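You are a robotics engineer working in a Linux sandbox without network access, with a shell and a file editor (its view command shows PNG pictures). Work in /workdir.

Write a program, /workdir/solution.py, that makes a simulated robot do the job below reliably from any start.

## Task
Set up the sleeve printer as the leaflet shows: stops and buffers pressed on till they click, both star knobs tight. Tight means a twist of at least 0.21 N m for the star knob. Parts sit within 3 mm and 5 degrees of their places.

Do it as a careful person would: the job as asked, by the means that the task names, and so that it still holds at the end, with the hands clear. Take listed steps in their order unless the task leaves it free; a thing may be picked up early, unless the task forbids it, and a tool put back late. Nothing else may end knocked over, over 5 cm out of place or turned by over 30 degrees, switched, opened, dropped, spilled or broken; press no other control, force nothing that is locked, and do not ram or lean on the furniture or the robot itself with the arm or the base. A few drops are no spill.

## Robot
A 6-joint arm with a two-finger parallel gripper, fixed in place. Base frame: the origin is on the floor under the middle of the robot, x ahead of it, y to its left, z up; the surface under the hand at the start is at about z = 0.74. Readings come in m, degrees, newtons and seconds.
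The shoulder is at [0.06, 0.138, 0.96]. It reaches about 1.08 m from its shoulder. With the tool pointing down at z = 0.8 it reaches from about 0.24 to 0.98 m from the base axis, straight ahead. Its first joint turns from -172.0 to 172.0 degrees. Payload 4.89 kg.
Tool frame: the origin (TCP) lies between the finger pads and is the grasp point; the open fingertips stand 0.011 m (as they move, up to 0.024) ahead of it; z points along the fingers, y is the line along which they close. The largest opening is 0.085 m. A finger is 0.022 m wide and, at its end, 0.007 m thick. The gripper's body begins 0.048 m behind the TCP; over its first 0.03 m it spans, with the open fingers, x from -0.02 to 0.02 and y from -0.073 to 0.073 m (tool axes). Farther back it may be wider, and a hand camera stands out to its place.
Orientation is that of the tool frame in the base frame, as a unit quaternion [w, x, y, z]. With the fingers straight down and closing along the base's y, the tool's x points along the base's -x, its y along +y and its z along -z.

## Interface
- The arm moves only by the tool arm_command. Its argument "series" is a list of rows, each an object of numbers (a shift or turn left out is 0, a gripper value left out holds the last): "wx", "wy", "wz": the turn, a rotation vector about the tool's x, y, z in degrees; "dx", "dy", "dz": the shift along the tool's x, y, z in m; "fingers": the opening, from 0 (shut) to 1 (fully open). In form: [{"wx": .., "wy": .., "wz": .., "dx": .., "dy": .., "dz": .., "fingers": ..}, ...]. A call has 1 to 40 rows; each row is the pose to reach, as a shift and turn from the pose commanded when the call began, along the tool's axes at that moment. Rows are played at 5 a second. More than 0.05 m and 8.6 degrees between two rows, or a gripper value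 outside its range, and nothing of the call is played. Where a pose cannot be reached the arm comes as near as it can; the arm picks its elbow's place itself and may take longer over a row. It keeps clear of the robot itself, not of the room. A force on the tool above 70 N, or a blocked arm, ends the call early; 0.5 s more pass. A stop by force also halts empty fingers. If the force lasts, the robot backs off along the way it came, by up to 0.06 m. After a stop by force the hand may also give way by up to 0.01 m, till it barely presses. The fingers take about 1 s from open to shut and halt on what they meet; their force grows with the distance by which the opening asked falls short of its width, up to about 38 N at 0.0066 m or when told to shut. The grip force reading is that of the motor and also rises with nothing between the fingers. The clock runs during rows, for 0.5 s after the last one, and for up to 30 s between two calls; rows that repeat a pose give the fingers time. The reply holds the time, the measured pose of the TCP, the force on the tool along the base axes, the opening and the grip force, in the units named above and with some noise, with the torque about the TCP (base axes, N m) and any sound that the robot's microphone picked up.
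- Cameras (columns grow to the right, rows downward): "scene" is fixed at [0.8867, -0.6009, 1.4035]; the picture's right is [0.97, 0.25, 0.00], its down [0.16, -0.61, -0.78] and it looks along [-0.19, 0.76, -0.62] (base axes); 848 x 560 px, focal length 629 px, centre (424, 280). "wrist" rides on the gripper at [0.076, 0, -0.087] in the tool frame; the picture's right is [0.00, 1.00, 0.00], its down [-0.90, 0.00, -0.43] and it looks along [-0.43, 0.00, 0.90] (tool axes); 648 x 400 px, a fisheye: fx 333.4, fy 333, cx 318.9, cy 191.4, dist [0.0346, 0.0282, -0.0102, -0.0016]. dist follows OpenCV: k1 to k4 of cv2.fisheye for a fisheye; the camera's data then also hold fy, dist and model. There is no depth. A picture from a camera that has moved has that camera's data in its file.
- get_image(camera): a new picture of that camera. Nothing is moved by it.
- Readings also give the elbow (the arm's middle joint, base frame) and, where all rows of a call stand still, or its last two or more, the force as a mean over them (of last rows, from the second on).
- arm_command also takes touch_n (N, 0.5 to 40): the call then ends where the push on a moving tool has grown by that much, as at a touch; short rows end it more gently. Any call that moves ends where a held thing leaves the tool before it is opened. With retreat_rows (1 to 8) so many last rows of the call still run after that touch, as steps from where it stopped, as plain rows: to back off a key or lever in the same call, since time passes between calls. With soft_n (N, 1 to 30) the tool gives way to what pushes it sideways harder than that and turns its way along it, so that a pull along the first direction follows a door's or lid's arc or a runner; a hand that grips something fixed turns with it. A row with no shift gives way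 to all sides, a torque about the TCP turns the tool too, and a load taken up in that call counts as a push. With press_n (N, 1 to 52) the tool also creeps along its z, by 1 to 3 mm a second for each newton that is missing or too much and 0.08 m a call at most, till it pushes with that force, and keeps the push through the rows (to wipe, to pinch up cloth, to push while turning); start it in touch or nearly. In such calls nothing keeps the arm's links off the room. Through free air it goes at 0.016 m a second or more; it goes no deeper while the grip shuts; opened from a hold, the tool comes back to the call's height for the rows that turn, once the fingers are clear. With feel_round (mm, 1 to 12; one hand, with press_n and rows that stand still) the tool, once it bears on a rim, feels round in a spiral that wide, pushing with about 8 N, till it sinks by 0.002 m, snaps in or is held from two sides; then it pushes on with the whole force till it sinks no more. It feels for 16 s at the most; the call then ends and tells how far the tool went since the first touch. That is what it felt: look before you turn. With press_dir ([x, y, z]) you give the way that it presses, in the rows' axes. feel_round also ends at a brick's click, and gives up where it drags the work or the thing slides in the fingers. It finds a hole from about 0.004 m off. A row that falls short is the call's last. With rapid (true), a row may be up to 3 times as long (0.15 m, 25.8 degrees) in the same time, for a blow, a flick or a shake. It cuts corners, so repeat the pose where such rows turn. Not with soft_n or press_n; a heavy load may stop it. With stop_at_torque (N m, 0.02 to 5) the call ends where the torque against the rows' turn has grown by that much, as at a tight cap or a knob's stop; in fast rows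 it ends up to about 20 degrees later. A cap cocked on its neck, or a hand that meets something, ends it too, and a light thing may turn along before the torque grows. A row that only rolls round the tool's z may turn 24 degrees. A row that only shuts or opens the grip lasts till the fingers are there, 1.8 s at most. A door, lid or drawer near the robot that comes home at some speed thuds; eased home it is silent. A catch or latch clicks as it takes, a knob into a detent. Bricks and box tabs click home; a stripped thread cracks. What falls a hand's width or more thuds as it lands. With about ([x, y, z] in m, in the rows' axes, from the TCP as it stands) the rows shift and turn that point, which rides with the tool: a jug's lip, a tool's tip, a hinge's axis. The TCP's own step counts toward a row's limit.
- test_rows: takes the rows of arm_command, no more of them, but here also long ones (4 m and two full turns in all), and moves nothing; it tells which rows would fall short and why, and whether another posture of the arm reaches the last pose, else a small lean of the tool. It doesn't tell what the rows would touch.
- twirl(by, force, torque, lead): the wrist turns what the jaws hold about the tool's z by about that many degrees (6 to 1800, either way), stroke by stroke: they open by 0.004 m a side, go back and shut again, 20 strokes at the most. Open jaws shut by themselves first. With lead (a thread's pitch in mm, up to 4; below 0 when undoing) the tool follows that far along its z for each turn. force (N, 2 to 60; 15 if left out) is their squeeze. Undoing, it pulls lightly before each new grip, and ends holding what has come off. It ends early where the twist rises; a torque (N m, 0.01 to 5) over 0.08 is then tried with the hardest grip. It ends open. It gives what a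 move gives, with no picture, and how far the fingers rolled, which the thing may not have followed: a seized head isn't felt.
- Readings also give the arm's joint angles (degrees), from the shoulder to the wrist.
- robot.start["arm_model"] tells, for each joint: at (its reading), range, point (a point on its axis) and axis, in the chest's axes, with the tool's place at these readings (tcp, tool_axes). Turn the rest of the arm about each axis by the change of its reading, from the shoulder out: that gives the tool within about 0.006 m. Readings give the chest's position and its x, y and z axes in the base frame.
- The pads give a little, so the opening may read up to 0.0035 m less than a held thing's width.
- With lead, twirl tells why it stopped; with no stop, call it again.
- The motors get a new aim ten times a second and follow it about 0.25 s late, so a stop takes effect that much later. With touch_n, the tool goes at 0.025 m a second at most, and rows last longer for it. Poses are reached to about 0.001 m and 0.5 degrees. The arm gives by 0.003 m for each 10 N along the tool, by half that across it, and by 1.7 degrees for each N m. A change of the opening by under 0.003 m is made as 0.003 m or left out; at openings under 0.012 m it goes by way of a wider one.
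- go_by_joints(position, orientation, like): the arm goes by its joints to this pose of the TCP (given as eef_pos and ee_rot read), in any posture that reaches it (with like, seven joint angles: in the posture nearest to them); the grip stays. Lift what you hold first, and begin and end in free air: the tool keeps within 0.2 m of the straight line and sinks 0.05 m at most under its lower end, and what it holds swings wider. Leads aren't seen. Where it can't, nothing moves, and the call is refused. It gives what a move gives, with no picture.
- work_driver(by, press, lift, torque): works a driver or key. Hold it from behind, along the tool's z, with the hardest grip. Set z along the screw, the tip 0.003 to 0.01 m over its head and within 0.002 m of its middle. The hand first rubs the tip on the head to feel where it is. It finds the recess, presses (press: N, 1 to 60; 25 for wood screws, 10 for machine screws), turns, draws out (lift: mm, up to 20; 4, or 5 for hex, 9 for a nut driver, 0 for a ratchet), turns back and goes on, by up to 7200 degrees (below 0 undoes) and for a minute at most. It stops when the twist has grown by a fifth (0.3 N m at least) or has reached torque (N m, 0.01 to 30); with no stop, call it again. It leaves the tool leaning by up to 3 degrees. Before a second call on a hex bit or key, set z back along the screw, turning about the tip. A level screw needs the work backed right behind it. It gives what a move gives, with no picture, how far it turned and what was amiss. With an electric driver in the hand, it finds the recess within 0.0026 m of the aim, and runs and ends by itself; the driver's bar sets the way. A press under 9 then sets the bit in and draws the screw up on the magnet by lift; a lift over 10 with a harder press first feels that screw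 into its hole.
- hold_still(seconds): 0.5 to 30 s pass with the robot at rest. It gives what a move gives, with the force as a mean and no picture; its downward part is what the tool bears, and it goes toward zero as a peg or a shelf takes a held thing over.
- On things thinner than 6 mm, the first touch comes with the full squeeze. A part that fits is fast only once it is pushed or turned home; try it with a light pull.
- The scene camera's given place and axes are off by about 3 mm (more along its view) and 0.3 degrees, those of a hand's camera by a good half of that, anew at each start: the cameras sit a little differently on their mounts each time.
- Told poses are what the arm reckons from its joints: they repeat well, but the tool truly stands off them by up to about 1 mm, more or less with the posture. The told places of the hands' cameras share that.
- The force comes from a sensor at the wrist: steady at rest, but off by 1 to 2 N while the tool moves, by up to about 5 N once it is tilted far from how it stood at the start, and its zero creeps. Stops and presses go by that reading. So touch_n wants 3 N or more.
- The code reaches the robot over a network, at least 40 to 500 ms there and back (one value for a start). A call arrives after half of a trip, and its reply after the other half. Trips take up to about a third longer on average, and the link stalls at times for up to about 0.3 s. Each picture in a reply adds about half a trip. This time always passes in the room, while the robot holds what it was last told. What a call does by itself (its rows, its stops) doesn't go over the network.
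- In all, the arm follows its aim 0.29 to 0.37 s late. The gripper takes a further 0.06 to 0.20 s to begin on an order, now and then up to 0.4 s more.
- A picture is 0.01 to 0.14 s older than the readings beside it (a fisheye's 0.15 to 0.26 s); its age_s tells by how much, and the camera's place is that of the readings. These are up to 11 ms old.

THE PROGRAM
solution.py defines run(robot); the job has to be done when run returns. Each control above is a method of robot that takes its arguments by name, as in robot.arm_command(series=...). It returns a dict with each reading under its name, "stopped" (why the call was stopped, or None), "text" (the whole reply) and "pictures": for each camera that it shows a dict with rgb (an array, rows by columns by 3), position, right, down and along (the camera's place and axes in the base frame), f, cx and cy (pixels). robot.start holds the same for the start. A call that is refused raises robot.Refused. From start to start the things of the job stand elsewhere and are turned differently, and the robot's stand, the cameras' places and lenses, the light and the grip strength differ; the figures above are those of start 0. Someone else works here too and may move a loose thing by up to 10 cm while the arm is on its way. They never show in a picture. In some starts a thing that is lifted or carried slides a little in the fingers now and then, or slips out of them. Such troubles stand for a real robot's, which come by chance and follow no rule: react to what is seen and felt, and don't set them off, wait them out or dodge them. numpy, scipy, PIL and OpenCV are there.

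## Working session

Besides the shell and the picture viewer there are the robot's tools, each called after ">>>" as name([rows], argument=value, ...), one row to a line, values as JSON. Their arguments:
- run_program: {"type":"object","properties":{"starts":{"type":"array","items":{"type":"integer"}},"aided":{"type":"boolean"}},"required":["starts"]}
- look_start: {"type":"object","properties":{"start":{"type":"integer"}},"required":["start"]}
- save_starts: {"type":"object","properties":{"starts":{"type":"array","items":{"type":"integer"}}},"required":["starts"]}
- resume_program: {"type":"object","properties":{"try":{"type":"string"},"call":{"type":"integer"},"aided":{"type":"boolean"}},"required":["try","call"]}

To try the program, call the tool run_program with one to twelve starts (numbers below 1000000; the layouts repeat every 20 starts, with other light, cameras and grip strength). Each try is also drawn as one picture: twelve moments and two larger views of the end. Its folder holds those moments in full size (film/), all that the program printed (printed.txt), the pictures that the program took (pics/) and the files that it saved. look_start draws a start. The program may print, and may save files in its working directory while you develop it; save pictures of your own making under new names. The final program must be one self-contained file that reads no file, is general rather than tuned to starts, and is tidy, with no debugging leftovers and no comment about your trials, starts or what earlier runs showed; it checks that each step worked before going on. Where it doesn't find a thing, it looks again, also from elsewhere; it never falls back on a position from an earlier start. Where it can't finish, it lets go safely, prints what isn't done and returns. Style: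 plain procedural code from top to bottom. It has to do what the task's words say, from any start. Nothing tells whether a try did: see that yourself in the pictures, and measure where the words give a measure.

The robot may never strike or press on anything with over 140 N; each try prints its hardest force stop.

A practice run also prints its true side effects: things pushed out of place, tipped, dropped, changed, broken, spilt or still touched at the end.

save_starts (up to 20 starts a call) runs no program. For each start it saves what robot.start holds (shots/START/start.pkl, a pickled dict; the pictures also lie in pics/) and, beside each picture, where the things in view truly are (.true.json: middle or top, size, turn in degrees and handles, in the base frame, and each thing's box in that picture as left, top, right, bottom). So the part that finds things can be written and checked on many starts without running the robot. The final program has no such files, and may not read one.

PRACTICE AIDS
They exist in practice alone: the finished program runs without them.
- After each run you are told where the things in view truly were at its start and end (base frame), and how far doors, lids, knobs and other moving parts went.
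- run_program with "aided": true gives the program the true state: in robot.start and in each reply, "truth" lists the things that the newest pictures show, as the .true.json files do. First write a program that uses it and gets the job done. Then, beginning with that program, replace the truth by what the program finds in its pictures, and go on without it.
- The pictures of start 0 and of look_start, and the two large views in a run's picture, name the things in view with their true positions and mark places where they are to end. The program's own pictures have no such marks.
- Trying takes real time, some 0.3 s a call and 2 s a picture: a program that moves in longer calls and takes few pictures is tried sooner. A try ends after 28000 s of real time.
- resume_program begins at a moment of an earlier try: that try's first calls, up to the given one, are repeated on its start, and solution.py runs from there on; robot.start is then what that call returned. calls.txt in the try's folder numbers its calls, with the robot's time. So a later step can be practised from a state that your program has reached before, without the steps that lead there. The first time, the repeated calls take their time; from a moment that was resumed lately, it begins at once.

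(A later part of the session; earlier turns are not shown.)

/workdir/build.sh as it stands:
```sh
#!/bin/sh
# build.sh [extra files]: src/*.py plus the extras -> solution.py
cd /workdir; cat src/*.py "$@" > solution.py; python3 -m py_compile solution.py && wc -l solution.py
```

```bash
cd /workdir; cat src/20_shapes.py src/30_vision.py
```

```text
# ---------------------------------------------------------------- shapes

# The least and the greatest tone of each colour: log(red / green), log(blue / green) and
# log(green), all against the grey of the table.
COLOURS = {
    None: [(9, 9, 9), (9, 9, 9)],
    "mint": [(-0.15, -0.1, -0.6), (-0.05, 0.1, 1)],
    "blue": [(-0.9, 0.3, -3), (-0.14, 1.3, 1)],
    "black": [(-0.1, 0, -4), (0.08, 0.3, -0.5)],
    "hole": [(-0.3, -1, -4), (0.6, 0.4, -0.4)],
    "cream": [(-0.02, -0.08, 0.25), (0.07, 0.08, 1)],
    "lit cream": [(-0.02, -0.08, 0.42), (0.07, 0.08, 1.2)],
    "steel": [(-0.04, -0.1, -0.3), (0.05, 0.2, 1)],
    "white": [(-0.07, 0.07, 0.4), (0.04, 0.25, 1)],
    "paper": [(-0.05, -0.05, 0.25), (0.08, 0.2, 1)],
    "orange": [(0.28, -1, -0.7), (0.5, -0.35, 0.5)],
    "blade": [(0.43, -3, -1), (0.9, -0.78, 0.7)],
    "mesh": [(0.14, -3, -1), (0.8, -0.8, 0.7)],
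    "pine": [(0.17, -0.8, -0.6), (0.4, -0.33, 0.6)],
    "ply": [(0.1, -0.34, -0.6), (0.2, -0.13, 0.5)],
    "brown": [(0.1, -0.35, -2), (0.3, 0, -0.4)],
}
TONES = np.array(list(COLOURS.values()), np.float32)


def rectangle(length, width, x=0.0, y=0.0):
    return np.array([[-1, -1], [1, -1], [1, 1], [-1, 1]]) * [length / 2, width / 2] + [x, y]


def circle(radius, x=0.0, y=0.0, lobes=0.0, corners=24):
    angle = np.arange(corners) * 2 * np.pi / corners
    radii = radius + lobes * np.cos(6 * angle)
    return np.column_stack([x + radii * np.cos(angle), y + radii * np.sin(angle)])


def edge(start, end, left_face, right_face, sharp, colour, spacing):
    """Rows of: point, direction, the normals of both faces, sharpness and colour."""
    start, end = np.array(start, float), np.array(end, float)
    count = max(1, round(norm(end - start) / spacing))
    return [np.r_[start + (end - start) * (i + 0.5) / count, unit(end - start),
                  left_face, right_face, sharp, list(COLOURS).index(colour)] for i in range(count)]


def prism(outline, bottom, top, spacing, colour=None):
    """The edges of an upright body; an outline that runs clockwise makes an opening."""
    rows = []
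    for before, a, b in zip(np.roll(outline, 1, 0), outline, np.roll(outline, -1, 0)):
        side, last = (unit(np.cross(np.r_[d, 0], UP)) for d in (b - a, a - before))
        rows += edge([*a, top], [*b, top], UP, side, True, colour, spacing)
        rows += edge([*b, bottom], [*a, bottom], -UP, side, True, colour, spacing)
        rows += edge([*a, bottom], [*a, top], last, side, side @ last < 0.1, colour, spacing)
    return rows


def mark(outline, height, colour=None, spacing=9.0, facing=1):
    """The edges of a hole or a patch in a face that looks up, or down if facing is -1."""
    outline = outline[::facing]
    return [row for a, b in zip(outline, np.roll(outline, -1, 0))
            for row in edge([*a, height], [*b, height], facing * UP, 0 * UP, False, colour, spacing)]


def block(length, width, bottom, top, x=0.0, y=0.0, radius=0.0):
    """A solid for clearances: its pose, its half sizes and the radius of its upright corners."""
    return pose([x, y, (bottom + top) / 2]), np.array([length, width, top - bottom]) / 2, radius


def rod(radius, bottom, top, x=0.0, y=0.0):
    return block(2 * radius, 2 * radius, bottom, top, x, y, radius)


def shape(size, cue, edges, solids=None, rests=(0,), alike=180, cues_at=((0, 0),)):
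    """A kind of thing. The cue is the colour, width and height of the patch that gives it away,
    rests are the tilts at which it may lie, and it is the same after a turn by alike."""
    return {"size": np.array(size, float), "cue": cue, "edges": np.array(edges), "rests": rests,
            "solids": solids or [block(*size[:2], 0, size[2])], "alike": alike, "cues_at": cues_at}


def plug(height, colour, rim_colour):
    edges = prism(circle(9), 0, height, 4, rim_colour)
    return shape((18, 18, height), (colour, 18, 11), edges, [rod(9, 0, height)], (0, 90, 45), 15)


def slot_walls(x, y, bottom):
    return [block(99.7, 11.7, bottom, bottom + 22.5, x, y + 9.65 * side) for side in (-1, 1)]


TABLE = 740.0
SHOULDER = np.array([60.0, 0.0, 960.0])
DECK = 27.4
FURNITURE = ("base", "leaflet", "board")
PLUGS = ("stop", "buffer")
NUMBERS = {"leaflet": 1, "base": 1, "screen": 1, "bed": 1, "pack": 1, "squeegee": 1, "board": 1,
           "stop": 3, "buffer": 2, "knob": 2, "plate": 2}
STOP_PINS = [(-141.5, 38), (-70, -0.5), (70, -0.5)]
BUFFER_PINS = [(-125, -24.5), (125, -24.5)]
BED_PINS = [(-123, 38), (123, 38)]
STUDS = [(-90, 100.5), (90, 100.5)]
CRADLE = (-52, -94)
SLOT = (120, -94)
RACK = (-55, 120)
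PIN_TOP = DECK + 10
HINGE_TOP = DECK + 19.6
STUD_TOP = DECK + 65.5
HOLDER_TOP = DECK + 22.5

DISCS = np.array([row for pins, colour in ((STOP_PINS, "blue"), (BUFFER_PINS, "hole"))
                  for pin in pins for row in mark(circle(8.4, *pin), DECK, colour)])

SHAPES = {
    "base": shape(
        (350, 280, DECK), ("blue", 14, DECK),
        prism(rectangle(350, 280), 0, DECK - 0.6, 16, "pine") + list(DISCS)
        + prism(rectangle(99.7, 31, *SLOT), DECK, HOLDER_TOP, 10, "brown")
        + mark(rectangle(91.5, 7.6, *SLOT), HOLDER_TOP),
        [block(350, 280, 0, DECK), *slot_walls(*SLOT, DECK),
         block(226, 46, DECK, HINGE_TOP, 0, 108), block(266, 18, DECK, DECK + 24, 0, 129)]
        + [block(4, 55, DECK, DECK + 7.4, CRADLE[0] + 114.5 * side, CRADLE[1]) for side in (-1, 1)]
        + [block(78, 4, DECK, DECK + 7.4, CRADLE[0] + 75 * end, CRADLE[1] + 25.5 * side)
           for end in (-1, 1) for side in (-1, 1)]
        + [rod(4, HINGE_TOP, STUD_TOP, *stud) for stud in STUDS]
        + [rod(2.5, DECK, PIN_TOP, *pin) for pin in STOP_PINS + BUFFER_PINS + BED_PINS],
        alike=360, cues_at=STOP_PINS),
    "board": shape(
        (245, 310, 6), ("ply", 245, 6),
        prism(rectangle(245, 310), 0, 6, 12, "ply")
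        + prism(rectangle(99.7, 31, *RACK), 6, 28.5, 8, "brown"),
        [block(245, 310, 0, 6), *slot_walls(*RACK, 6)], alike=360),
    "leaflet": shape(
        (420, 306, 2), ("paper", 250, 135), mark(rectangle(420, 306), 2, "paper", 12),
        [block(420, 306, -60, 2)], (60,), 360),
    "bed": shape(
        (262, 56, 18), ("mint", 120, 18),
        prism(rectangle(262, 56), 0, 18, 8, "mint")
        + [row for x in (-123, 123) for row in mark(circle(3.4, x, corners=16), 18, "hole")]),
    "stop": plug(19, "blue", "blue"),
    "buffer": plug(20, "black", "hole"),
    "screen": shape(
        (300, 150, 22), ("mesh", 120, 2),
        prism(rectangle(300, 150), 0, 22, 12, "pine") + prism(rectangle(250, 100)[::-1], 1, 22, 12)
        + mark(rectangle(250, 100), 22, "mesh", 14)
        + [row for x in (-90, 90) for row in mark(circle(4.65, x, 62.5), 22, "hole")],
        [block(300, 150, 0, 1)] + [block(300, 25, 0, 22, 0, y) for y in (-62.5, 62.5)]
        + [block(25, 150, 0, 22, x) for x in (-137.5, 137.5)], alike=360),
    "plate": shape(
        (44, 24, 9), ("hole", 9.5, 9),
        prism(rectangle(44, 24), 0, 9, 4, "steel") + mark(circle(4.75), 9, "hole"), rests=(0, 90)),
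    "knob": shape(
        (34, 30.6, 24), ("lit cream", 30, 20),
        prism(circle(15.2, lobes=1.8, corners=36), 10, 24, 7, "cream")
        + prism(circle(9), 0, 10, 5, "cream") + mark(circle(4, corners=12), 0, facing=-1),
        [rod(9, 0, 10), rod(15.2, 10, 24)], (0, 90, 65, 180), 60),
    "pack": shape(
        (222, 44, 20), ("white", 120, 20),
        prism(rectangle(222, 44), 0, 20, 8, "white") + mark(rectangle(30, 44), 20, "pine")),
    "squeegee": shape(
        (90, 17, 78), ("orange", 40, 55),
        prism(rectangle(88.5, 15.8), 22.5, 77.3, 6, "orange") + prism(rectangle(90, 6), 0, 22, 12, "blade"),
        [block(90, 17, 22, 78), block(90, 6, 0, 22)], (0, 90)),
}


def is_large(kind):
    return SHAPES[kind]["size"][0] > 200


def finger_reach(opening):
    """How far the fingertips stand ahead of the TCP; they swing forward as they shut."""
    return np.sqrt(57.5 ** 2 - (opening / 2 - 5.7) ** 2) - 33


def hand_solids(opening):
    tip, gap = finger_reach(opening), opening / 2
    solids = [rod(42, -260, -62), block(38, 32, -120, -82, 81), block(25, 36, -125, -80, -52.5)]
    for side in (-1, 1):
        solids += [block(width, depth, tip - root, tip - end, 0, side * (gap + depth / 2))
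                   for width, depth, root, end in
                   [(22, 7.5, 38, 0), (16, 13.5, 45, 5.5), (30, 22, 60, 38), (36, 31, 62, 44)]]
        solids.append(block(39, 60 + gap / 6, -90, tip - 60, 0, side * (35 + gap / 12)))
    return solids


def solids_of(things):
    return [(thing["pose"] @ frame, half, radius) for thing in things
            for frame, half, radius in SHAPES[thing["kind"]]["solids"]]


def distance_to(solids, points, limit=30.0):
    """The distance of each point from the nearest solid: below 0 inside, at most the limit."""
    flat = points.reshape(-1, 3)
    nearest = np.full(len(flat), limit)
    low, high = flat.min(axis=0) - limit, flat.max(axis=0) + limit
    for frame, half, radius in solids:
        extent = np.abs(frame[:3, :3]) @ half
        if np.all(frame[:3, 3] + extent > low) and np.all(frame[:3, 3] - extent < high):
            x, y, z = np.abs(frame[:3, :3].T @ (flat - frame[:3, 3]).T) - half[:, None]
            near = np.flatnonzero((x < limit) & (y < limit) & (z < limit))
            x, y = x[near] + radius, y[near] + radius
            side = np.hypot(np.maximum(x, 0), np.maximum(y, 0)) + np.minimum(np.maximum(x, y), 0) - radius
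            nearest[near] = np.minimum(nearest[near], np.maximum(side, z[near]))
    return nearest.reshape(points.shape[:-1])


def surface_of(solids, spacing):
    """Points spread over the solids' faces and edges."""
    points = []
    for frame, half, radius in solids:
        grid = np.array(list(itertools.product(
            *(np.linspace(-h, h, int(np.ceil(2 * h / spacing)) + 1) for h in half))))
        grid = grid[np.any(np.abs(grid) > half - 1e-6, axis=1)]
        core = np.clip(grid[:, :2], radius - half[:2], half[:2] - radius)
        beyond = grid[:, :2] - core
        grid[:, :2] = core + unit(beyond) * np.abs(beyond).max(axis=1, keepdims=True)
        points.append(placed(frame, grid))
    return np.concatenate(points)


def ground_under(points, things, least=20):
    """The height under each point: of the table, or of the highest flat-lying solid of this least width."""
    heights = np.full(points.shape[:-1], state["table"])
    for frame, half, _ in solids_of(things):
        if tilt_of(frame) < 8 and 2 * min(half[:2]) > least:
            over = np.all(np.abs((points[..., :2] - frame[:2, 3]) @ frame[:2, :2]) < half[:2], axis=-1)
            heights[over] = np.maximum(heights[over], frame[2, 3] + half[2])
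    return heights


def middle_of(thing):
    return placed(thing["pose"], UP * SHAPES[thing["kind"]]["size"][2] / 2)


def others_than(thing):
    return [other for other in state["things"] if other is not thing]


# ---------------------------------------------------------------- pictures

PINHOLE = (1 / 3, 2 / 15, 17 / 315, 62 / 2835)  # a plain lens, written as a fisheye's series


def camera_of(picture):
    """The pose of the camera that took the picture: right, down and along."""
    return picture["fixed at"] if "fixed at" in picture else picture["tool"] @ state["mount"]


def pixels(picture, points):
    lens = picture["lens"]
    x, y, z = np.moveaxis(placed(inv(camera_of(picture)), points).astype(np.float32), -1, 0)
    radius = np.sqrt(x * x + y * y) + 1e-6
    angle = np.minimum(np.arctan2(radius, z), 1.4)
    bend = np.zeros_like(angle)
    for k in lens.get("dist", PINHOLE)[::-1]:
        bend = (bend + float(k)) * angle * angle
    scale = angle * (1 + bend) / radius
    column, row = x * scale * lens["f"], y * scale * lens.get("fy", lens["f"])
    return np.stack([column + lens["cx"], row + lens["cy"]], -1)


def in_frame(picture, spots, margin=4):
    height, width = picture["smooth"].shape[:2]
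    column, row = spots[..., 0], spots[..., 1]
    return (column > margin) & (column < width - margin) & (row > margin) & (row < height - margin)


def sampled(image, spots):
    return cv2.remap(image, spots.astype(np.float32), None, cv2.INTER_LINEAR, borderMode=cv2.BORDER_REPLICATE)


def tones_of(picture):
    grey = picture.get("grey", state["grey"])
    red, green, blue = np.moveaxis(np.log(picture["smooth"] / grey + 0.04), -1, 0)
    return np.dstack([red - green, blue - green, green]).astype(np.float32)


def grey_in(pictures):
    """The colour of the table, which most of the pictures show."""
    colours = np.concatenate([picture["smooth"][::4, ::4].reshape(-1, 3) for picture in pictures])
    least, most = colours.min(axis=1), colours.max(axis=1)
    return np.median(colours[(least > 0.7 * most) & (most > 80) & (most < 190)], axis=0)


def likeness(tones, limits):
    """From 0 to 1: how well the tones lie within the limits of a colour."""
    inside = np.minimum(tones - limits[..., 0, :], limits[..., 1, :] - tones) / np.float32([0.04, 0.06, 0.2])
    return np.clip(1 + np.minimum(np.minimum(inside[..., 0], inside[..., 1]), inside[..., 2]), 0, 1)


def open_view(picture, things=()):
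    """A mask of the pixels in which neither the fingers nor these things are seen."""
    mask = np.ones(picture["smooth"].shape[:2], np.float32)
    fingers = [(picture["tool"] @ frame, *rest) for frame, *rest in hand_solids(picture["opening"])[3:]]
    for solid in fingers + solids_of(things):
        corners = pixels(picture, surface_of([solid], 100))
        cv2.fillConvexPoly(mask, cv2.convexHull(corners.round().astype(np.int32)), 0)
    return cv2.erode(mask, np.ones((7, 7)), borderValue=0)


def hidden(picture, points, things):
    """Which points the hand or one of the things hides in the picture."""
    solids = solids_of(things) + [(picture["tool"] @ frame, half + 0.8, radius)
                                  for frame, half, radius in hand_solids(picture["opening"])[3:]]
    toward = camera_of(picture)[:3, 3] - points
    length = norm(toward, axis=-1, keepdims=True)
    steps = np.concatenate([np.minimum(np.geomspace(3, 200, 45), length - 30),
                            np.maximum(length - np.arange(40, 130, 3.0), 3)], axis=-1)
    rays = points[:, None] + unit(toward)[:, None] * steps[..., None]
    return (distance_to(solids, rays, limit=0.0) < -0.4).any(axis=1)


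def outline_in(picture, edges, frames):
    """For edges at these poses: the points, a step of one pixel outward, which of them show
    in the picture, and which belong to an outline, with the colour on the inner side only."""
    points = placed(frames, edges[:, :3])
    sight = points - camera_of(picture)[:3, 3]
    length = np.sqrt(np.einsum("...i,...i", sight, sight))
    left, right = (np.einsum("...i,...i", turned(frames, edges[:, i:i + 3]), sight) < -0.02 * length
                   for i in (6, 9))
    step = unit(np.cross(sight, turned(frames, edges[:, 3:6])))
    step *= (np.where(left, length, -length) / picture["lens"]["f"])[..., None]
    shown = (left ^ right) | (left & right & (edges[:, 12] > 0))
    return points, step, shown & in_frame(picture, pixels(picture, points)), left ^ right


def find_edges(picture, edges, frame, things, reach):
    """Looks for each edge point within so many pixels. Gives the points found, the normals of
    the planes through the camera that they lie in, and how many points were in sight."""
    points, step, shown, _ = outline_in(picture, edges, frame)
    if shown.any():
        shown[shown] = ~hidden(picture, points[shown], things)
    if not shown.any():
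        return np.zeros((0, 3)), np.zeros((0, 3)), 0
    edges, points, step = edges[shown], points[shown], step[shown]
    offsets = np.arange(-reach - 0.75, reach + 0.76, 0.25)
    profile = sampled(picture["smooth"], pixels(picture, points[:, None] + step[:, None] * offsets[:, None]))
    slope = norm(profile[:, 4:] - profile[:, :-4], axis=-1)
    offsets = offsets[2:-2]
    peaks = (slope[:, 1:-1] >= slope[:, :-2]) & (slope[:, 1:-1] > slope[:, 2:])
    best = (peaks * slope[:, 1:-1] * (1 - 0.5 * (offsets[1:-1] / reach) ** 2)).argmax(axis=1) + 1
    rows = np.arange(len(best))
    before, peak, after = (slope[rows, best + i] for i in (-1, 0, 1))
    found = peaks[rows, best - 1] & (peak > 3.5)
    shift = offsets[best] + 0.125 * (before - after) / np.minimum(before - 2 * peak + after, -1e-6)
    camera = camera_of(picture)
    sight = points + step * shift[:, None] - camera[:3, 3]
    normals = unit(np.cross(sight, turned(frame, edges[:, 3:6]))) @ camera[:3, :3]
    return edges[found, :3], normals[found], len(edges)


def misfit(picture, points, normals, frame):
    """How many pixels the thing's points at this pose lie off the edges that were found."""
    seen = placed(inv(camera_of(picture)) @ frame, points)
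    return (unit(seen) * normals).sum(-1) * picture["lens"]["f"]


def fit(thing, pictures, freedom, reaches=(3, 2, 1.5), edges=None, axes=np.eye(3), others=None):
    """Fits a thing to the edges in the pictures. Freedom tells how far it may well be off: three
    shifts and three turns along the axes. Gives it with the share of its edges that fit."""
    edges = SHAPES[thing["kind"]]["edges"] if edges is None else edges
    others = others_than(thing) if others is None else others
    middle = middle_of(thing)

    def varied(change):
        return moved(thing["pose"], *((change * freedom).reshape(2, 3) @ axes.T), middle)

    def errors(change):
        frame = varied(change)
        return np.concatenate([misfit(picture, points, normals, frame)
                               for picture, (points, normals, _) in zip(pictures, found)] + [change * 0.3])

    change = np.zeros(6)
    for reach in reaches:
        now = {**thing, "pose": varied(change)}
        found = [find_edges(picture, edges, now["pose"], others + [now], reach) for picture in pictures]
        change = least_squares(errors, change, loss="cauchy", f_scale=reach / 3, xtol=1e-3, ftol=1e-3).x
    count = sum(count for _, _, count in found)
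    share = (np.abs(errors(change)[:-6]) < 0.8).sum() / max(count, 12)
    return {**thing, "pose": varied(change), "share": share, "count": count}
```

```bash
cd /workdir; cat src/40_search.py
```

```text
# ---------------------------------------------------------------- finding things

# Large parts are easily taken to lie shifted along their edges, or turned by these angles.
LOOK_ALIKES = {"bed": (0,), "pack": (0,), "screen": (0, 180), "board": (0, 90, 180, 270)}


def pits(brightness):
    """From 0 to 1: how much darker each place is than all of a small ring around it."""
    ring = cv2.circle(np.zeros((9, 9), np.uint8), (4, 4), 4, 1)
    return np.clip(2.5 * (cv2.erode(brightness, ring) - brightness), 0, 1)


def blurred(image, width):
    return cv2.GaussianBlur(image, (0, 0), width)


def ground_grid(spacing, kinds):
    """Points all over the table, on top of the things of these kinds and across their slots."""
    grid = np.moveaxis(np.mgrid[-150:1250:spacing, -600:1000:spacing, :1][..., 0], 0, -1)
    heights = ground_under(grid, [thing for thing in state["things"] if thing["kind"] in kinds], 10)
    grid[..., 2] = cv2.morphologyEx(heights, cv2.MORPH_CLOSE, np.ones((5, 5)))
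    return grid


def peaks_in(grid, strength, apart, least):
    """The points of the grid at which the strength has a peak, the highest first."""
    size = 2 * int(apart / 2) + 1
    peaks = (strength == cv2.dilate(strength, np.ones((size, size)))) & (strength > least)
    return grid[peaks][np.argsort(-strength[peaks])]


def cue_spots(kind, pictures):
    """Places on the table, the likeliest first, at which the pictures agree on a kind's cue."""
    colour, width, height = SHAPES[kind]["cue"]
    spacing = float(np.clip(width / 5, 2.5, 8))
    grid = ground_grid(spacing, () if kind in FURNITURE else ("base", "board", "bed", "screen", "pack"))
    grid += UP * height
    votes, views = np.zeros((2, *grid.shape[:2]), np.float32)
    for picture in pictures:
        spots = pixels(picture, grid)
        sharp = norm(grid - camera_of(picture)[:3, 3], axis=-1) < (650 if kind != "leaflet" else 1800)
        weight = sampled(open_view(picture), spots) * sharp
        tones = sampled(tones_of(picture), spots)
        shown = pits(tones[..., 2]) if colour == "hole" else likeness(tones, np.float32(COLOURS[colour]))
        votes += weight * shown
        views += weight
    agreed = votes / (views + 0.5) * (norm((grid - SHOULDER)[..., :2], axis=-1) > 250)
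    cells = width / spacing
    spots = peaks_in(grid, blurred(agreed, 0.3 * cells) - blurred(agreed, 0.9 * cells), cells, 0.07)
    taken = [thing for thing in state["things"] if kind not in FURNITURE or thing["kind"] in FURNITURE]
    return [spot for spot in spots if distance_to(solids_of(taken), spot[None])[0] > 1]


def odd_spots(pictures):
    """Places round the work at which something unlisted stands: there the pictures disagree on the ground."""
    grid = ground_grid(2.5, ("board",))
    covers = [thing for thing in state["things"] if thing["kind"] != "board"]
    views, sums, squares = np.zeros((3, *grid.shape[:2]), np.float32)
    for picture in pictures:
        spots = pixels(picture, grid)
        weight = np.float32(sampled(open_view(picture, covers), spots) > 0.99)
        weight *= norm(grid - camera_of(picture)[:3, 3], axis=-1) < 650
        tone = sampled(tones_of(picture), spots)[..., 2]
        detail = weight * (blurred(tone, 1) - blurred(tone * weight, 8) / (blurred(weight, 8) + 1e-6))
        views, sums, squares = views + weight, sums + detail, squares + detail ** 2
    scatter = np.sqrt(np.maximum(squares - sums ** 2 / np.maximum(views, 1), 0) / (views + 1))
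    spots = peaks_in(grid, blurred(scatter, 3) - 2 * blurred(scatter, 14), 13, 0.02)
    work = solids_of(things_of("base") + things_of("board"))
    return [spot for spot in spots
            if norm((spot - SHOULDER)[:2]) > 350 and distance_to(work, spot[None], 250)[0] < 250]


def best_views(pictures, spot, count):
    """The nearest pictures in which nothing tall hides the spot."""
    tall = [thing for thing in state["things"] if thing["kind"] in ("leaflet", "squeegee")]
    clear = [picture for picture in pictures if in_frame(picture, pixels(picture, spot[None]), 12)[0]
             and not hidden(picture, spot[None], tall)[0]]
    return sorted(clear, key=lambda picture: norm(camera_of(picture)[:3, 3] - spot))[:count]


def prepared(pictures, covers=()):
    return [(picture, tones_of(picture), open_view(picture, covers)) for picture in pictures]


def evidence(edges, frames, views, reach):
    """For each pose: how many of the edges show a contrast, and the right colour, within so
    many pixels, less those that don't; how much of its outline has the colour; and out of how much."""
    limits = TONES[edges[:, 13].astype(int)]
    score, coloured, outlined = np.zeros((3, len(frames)))
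    for picture, tones, mask in views:
        points, step, shown, outline = outline_in(picture, edges, frames)
        inner, outer = (pixels(picture, points + step * reach * side) for side in (-1, 1))
        weight = shown * sampled(mask, inner)
        inner, outer = sampled(tones, inner), sampled(tones, outer)
        contrast = np.minimum(np.abs(inner - outer) @ np.float32([3, 3, 3.5]), 1)
        outline = outline & (edges[:, 13] > 0)
        inner, outer = likeness(inner, limits) * outline, likeness(outer, limits) * outline
        score += (weight * (contrast - 0.55 + 0.8 * (inner - outer))).sum(axis=1)
        coloured += (weight * inner).sum(axis=1)
        outlined += (weight * outline).sum(axis=1)
    return np.array([score, coloured, outlined])


def home_in(kind, frames, views, spread, tips=True):
    """The pose that best suits the views: the best of the guesses are varied, ever less widely."""
    model, chance = SHAPES[kind], state["chance"]
    length, _, height = model["size"]
    sway = kind not in FURNITURE
    frames, count = frames @ pose(UP * height / 2), max(len(frames), 250)
    for size in np.geomspace(spread, 0.4, int(np.log(spread / 0.4) / np.log(1.6)) + 2):
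        frames = frames[np.arange(count) % len(frames)]
        noise = chance.normal(size=(count, 6)) * size * (np.arange(count) >= 20)[:, None]
        lift = min(1, 3 / size)
        tip = lift * (size < 8) * sway * tips
        turns = pose(turn=noise[:, 3:] * [tip, tip, 1] * 115 / length)
        frames[:, :3, :3] = turns[:, :3, :3] @ frames[:, :3, :3]
        frames[:, :3, 3] += noise[:, :3] * [1, 1, lift * (sway or 0.2)]
        edges = model["edges"][chance.permutation(len(model["edges"]))[:90 if size > 1.5 else 160]]
        score = evidence(edges, frames @ pose(-UP * height / 2), views, max(1.3, size))[0]
        frames, count = frames[np.argsort(-score)[:20]], 250
    return frames[0] @ pose(-UP * height / 2)


def lying_askew(kind, spot, views):
    """The pose that best suits the views among those in which a fallen thing leans on others."""
    model, chance = SHAPES[kind], state["chance"]
    length, width, height = model["size"]
    body = surface_of(model["solids"], 20) - UP * height / 2
    limits = np.diag([45 if is_large(kind) else 180, 4000 / length, 180])
    roll, pitch, yaw = chance.uniform(-1, 1, (3, 4000, 1)) * limits[:, None]
    frames = pose(spot, yaw) @ pose(turn=pitch) @ pose(turn=roll)
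    for size in np.geomspace(length / 10, 3, 7):
        noise = chance.normal(size=(len(frames), 6)) * size
        turns = pose(turn=noise[:, 3:] * 60 / [max(width, height), length, length])
        frames = pose(noise[:, :3]) @ frames @ turns
        points = placed(frames, body)
        frames[:, 2, 3] += (ground_under(points, state["things"], 3) - points[..., 2]).max(axis=1)
        edges = model["edges"][chance.permutation(len(model["edges"]))[:90]]
        score = evidence(edges, frames @ pose(-UP * height / 2), views, size * 0.7)[0]
        frames = frames[np.argsort(-score)[np.arange(1000) % 40]]
    return home_in(kind, frames[:20] @ pose(-UP * height / 2), views, 3)


def judged(thing, views):
    """The thing fitted to the views, with the evidence for it from its edges that are in sight."""
    freedom = (3, 3, 1, 0, 0, 2) if thing["kind"] in FURNITURE else (3, 3, 3, 6, 6, 6)
    thing = fit(thing, [view[0] for view in views], freedom)
    edges, found = SHAPES[thing["kind"]]["edges"], np.zeros(3)
    for view in views:
        in_sight = ~hidden(view[0], placed(thing["pose"], edges[:, :3]), state["things"])
        if in_sight.any():
            found += evidence(edges[in_sight], thing["pose"][None], [view], 1.8)[:, 0]
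    return {**thing, "score": found[0], "colour": found[1] / max(found[2], 1)}


def right_way_round(thing, views):
    """The squeegee's handle looks the same end for end. Its blade decides, and in doubt it is upright."""
    if thing["kind"] != "squeegee":
        return thing
    twin = judged({**thing, "pose": thing["pose"] @ pose(UP * 99.8, (180, 0, 0))}, views)
    return max(thing, twin, key=lambda one: one["score"] + 20 * one["pose"][2, 2])


def gap_below(thing):
    """How far the thing is from the table or the nearest other thing; below 0 if it cuts in."""
    points = placed(thing["pose"], surface_of(SHAPES[thing["kind"]]["solids"], 6))
    return min(distance_to(solids_of(others_than(thing)), points).min(), points[:, 2].min() - state["table"])


def identify(kind, spot, pictures):
    """The thing of this kind that would best explain a cue at the spot, or None."""
    model, chance = SHAPES[kind], state["chance"]
    length, _, height = model["size"]
    covers = [thing for thing in state["things"] if kind == "board"]
    views = prepared(best_views(pictures, spot, 6 if kind in FURNITURE else 4), covers)
    if len(views) < (1 if kind == "leaflet" else 2):
        return None
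    count, spread = 1500 if length > 100 else 300, model["cue"][1] / 5
    guesses, around = [], spot + np.c_[circle(5), np.zeros(24)]
    for rest in model["rests"]:
        cues = np.array(model["cues_at"])[chance.integers(len(model["cues_at"]), size=count)]
        cues = np.column_stack([cues, np.full(count, height / 2 if rest else model["cue"][2])])
        yaw, spin = UP * chance.uniform(0, 360, (2, count, 1))
        spin = spin if model["alike"] < 180 else (spin > 270) * 90 * (rest == 90)
        frames = pose(spot, yaw) @ pose(turn=(rest, 0, 0)) @ pose(turn=spin) @ pose(-cues)
        if rest and kind not in FURNITURE:
            lowest = placed(frames, surface_of(model["solids"], 8))[..., 2].min(axis=1)
            frames[:, 2, 3] += ground_under(around, state["things"], 10).max() - lowest
        frame = home_in(kind, frames, views, spread, tips=rest != 90)
        guesses.append(judged({"kind": kind, "pose": frame}, views))
    if length > 50 and kind not in FURNITURE and not any(credible(guess, 1.5) for guess in guesses):
        guesses += [judged({"kind": kind, "pose": lying_askew(kind, spot, views)}, views) for _ in range(2)]
    best = max(guesses, key=lambda guess: guess["score"])
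    for turn in LOOK_ALIKES.get(kind, ()):
        shifts = chance.uniform(-1, 1, (800, 3)) * ((40, 40, 0) if kind == "board" else (110, 0, 0))
        frame = home_in(kind, best["pose"] @ pose(shifts, UP * turn), views, 2.5)
        guesses.append(judged({"kind": kind, "pose": frame}, views))
    return right_way_round(max(guesses, key=lambda guess: guess["score"]), views)


def support(thing):
    return thing["share"] + thing["score"] / max(thing["count"], 30)


def credible(thing, least=1.25):
    """Whether the pictures bear a thing out, and it neither floats nor cuts into another."""
    if is_large(thing["kind"]):
        least = min(least, 1.1)
    if support(thing) < least or thing["colour"] < least / 5:
        return False
    return thing["kind"] in FURNITURE or -6 < gap_below(thing) < 12


def things_of(kind):
    return [thing for thing in state["things"] if thing["kind"] == kind]


def missing(kind):
    return len(things_of(kind)) < NUMBERS[kind]


def find(kind, pictures):
    """Adds things of a kind to the list until it is full. Gives those passed over, the likeliest first."""
    doubtful = []
    for spot in cue_spots(kind, pictures)[:20] if missing(kind) else []:
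        thing = identify(kind, spot, pictures) if missing(kind) else None
        if thing and distance_to(solids_of(things_of(kind)), middle_of(thing)[None])[0] > 0:
            (state["things"] if credible(thing) else doubtful).append(thing)
    return sorted(doubtful, key=lambda thing: (gap_below(thing) < -8, -support(thing)))
```

```bash
cd /workdir
./build.sh dev/trace.py dev/drop.py; awk 'length>110' src/*.py | wc -l
```

```text
1749 solution.py
0
```

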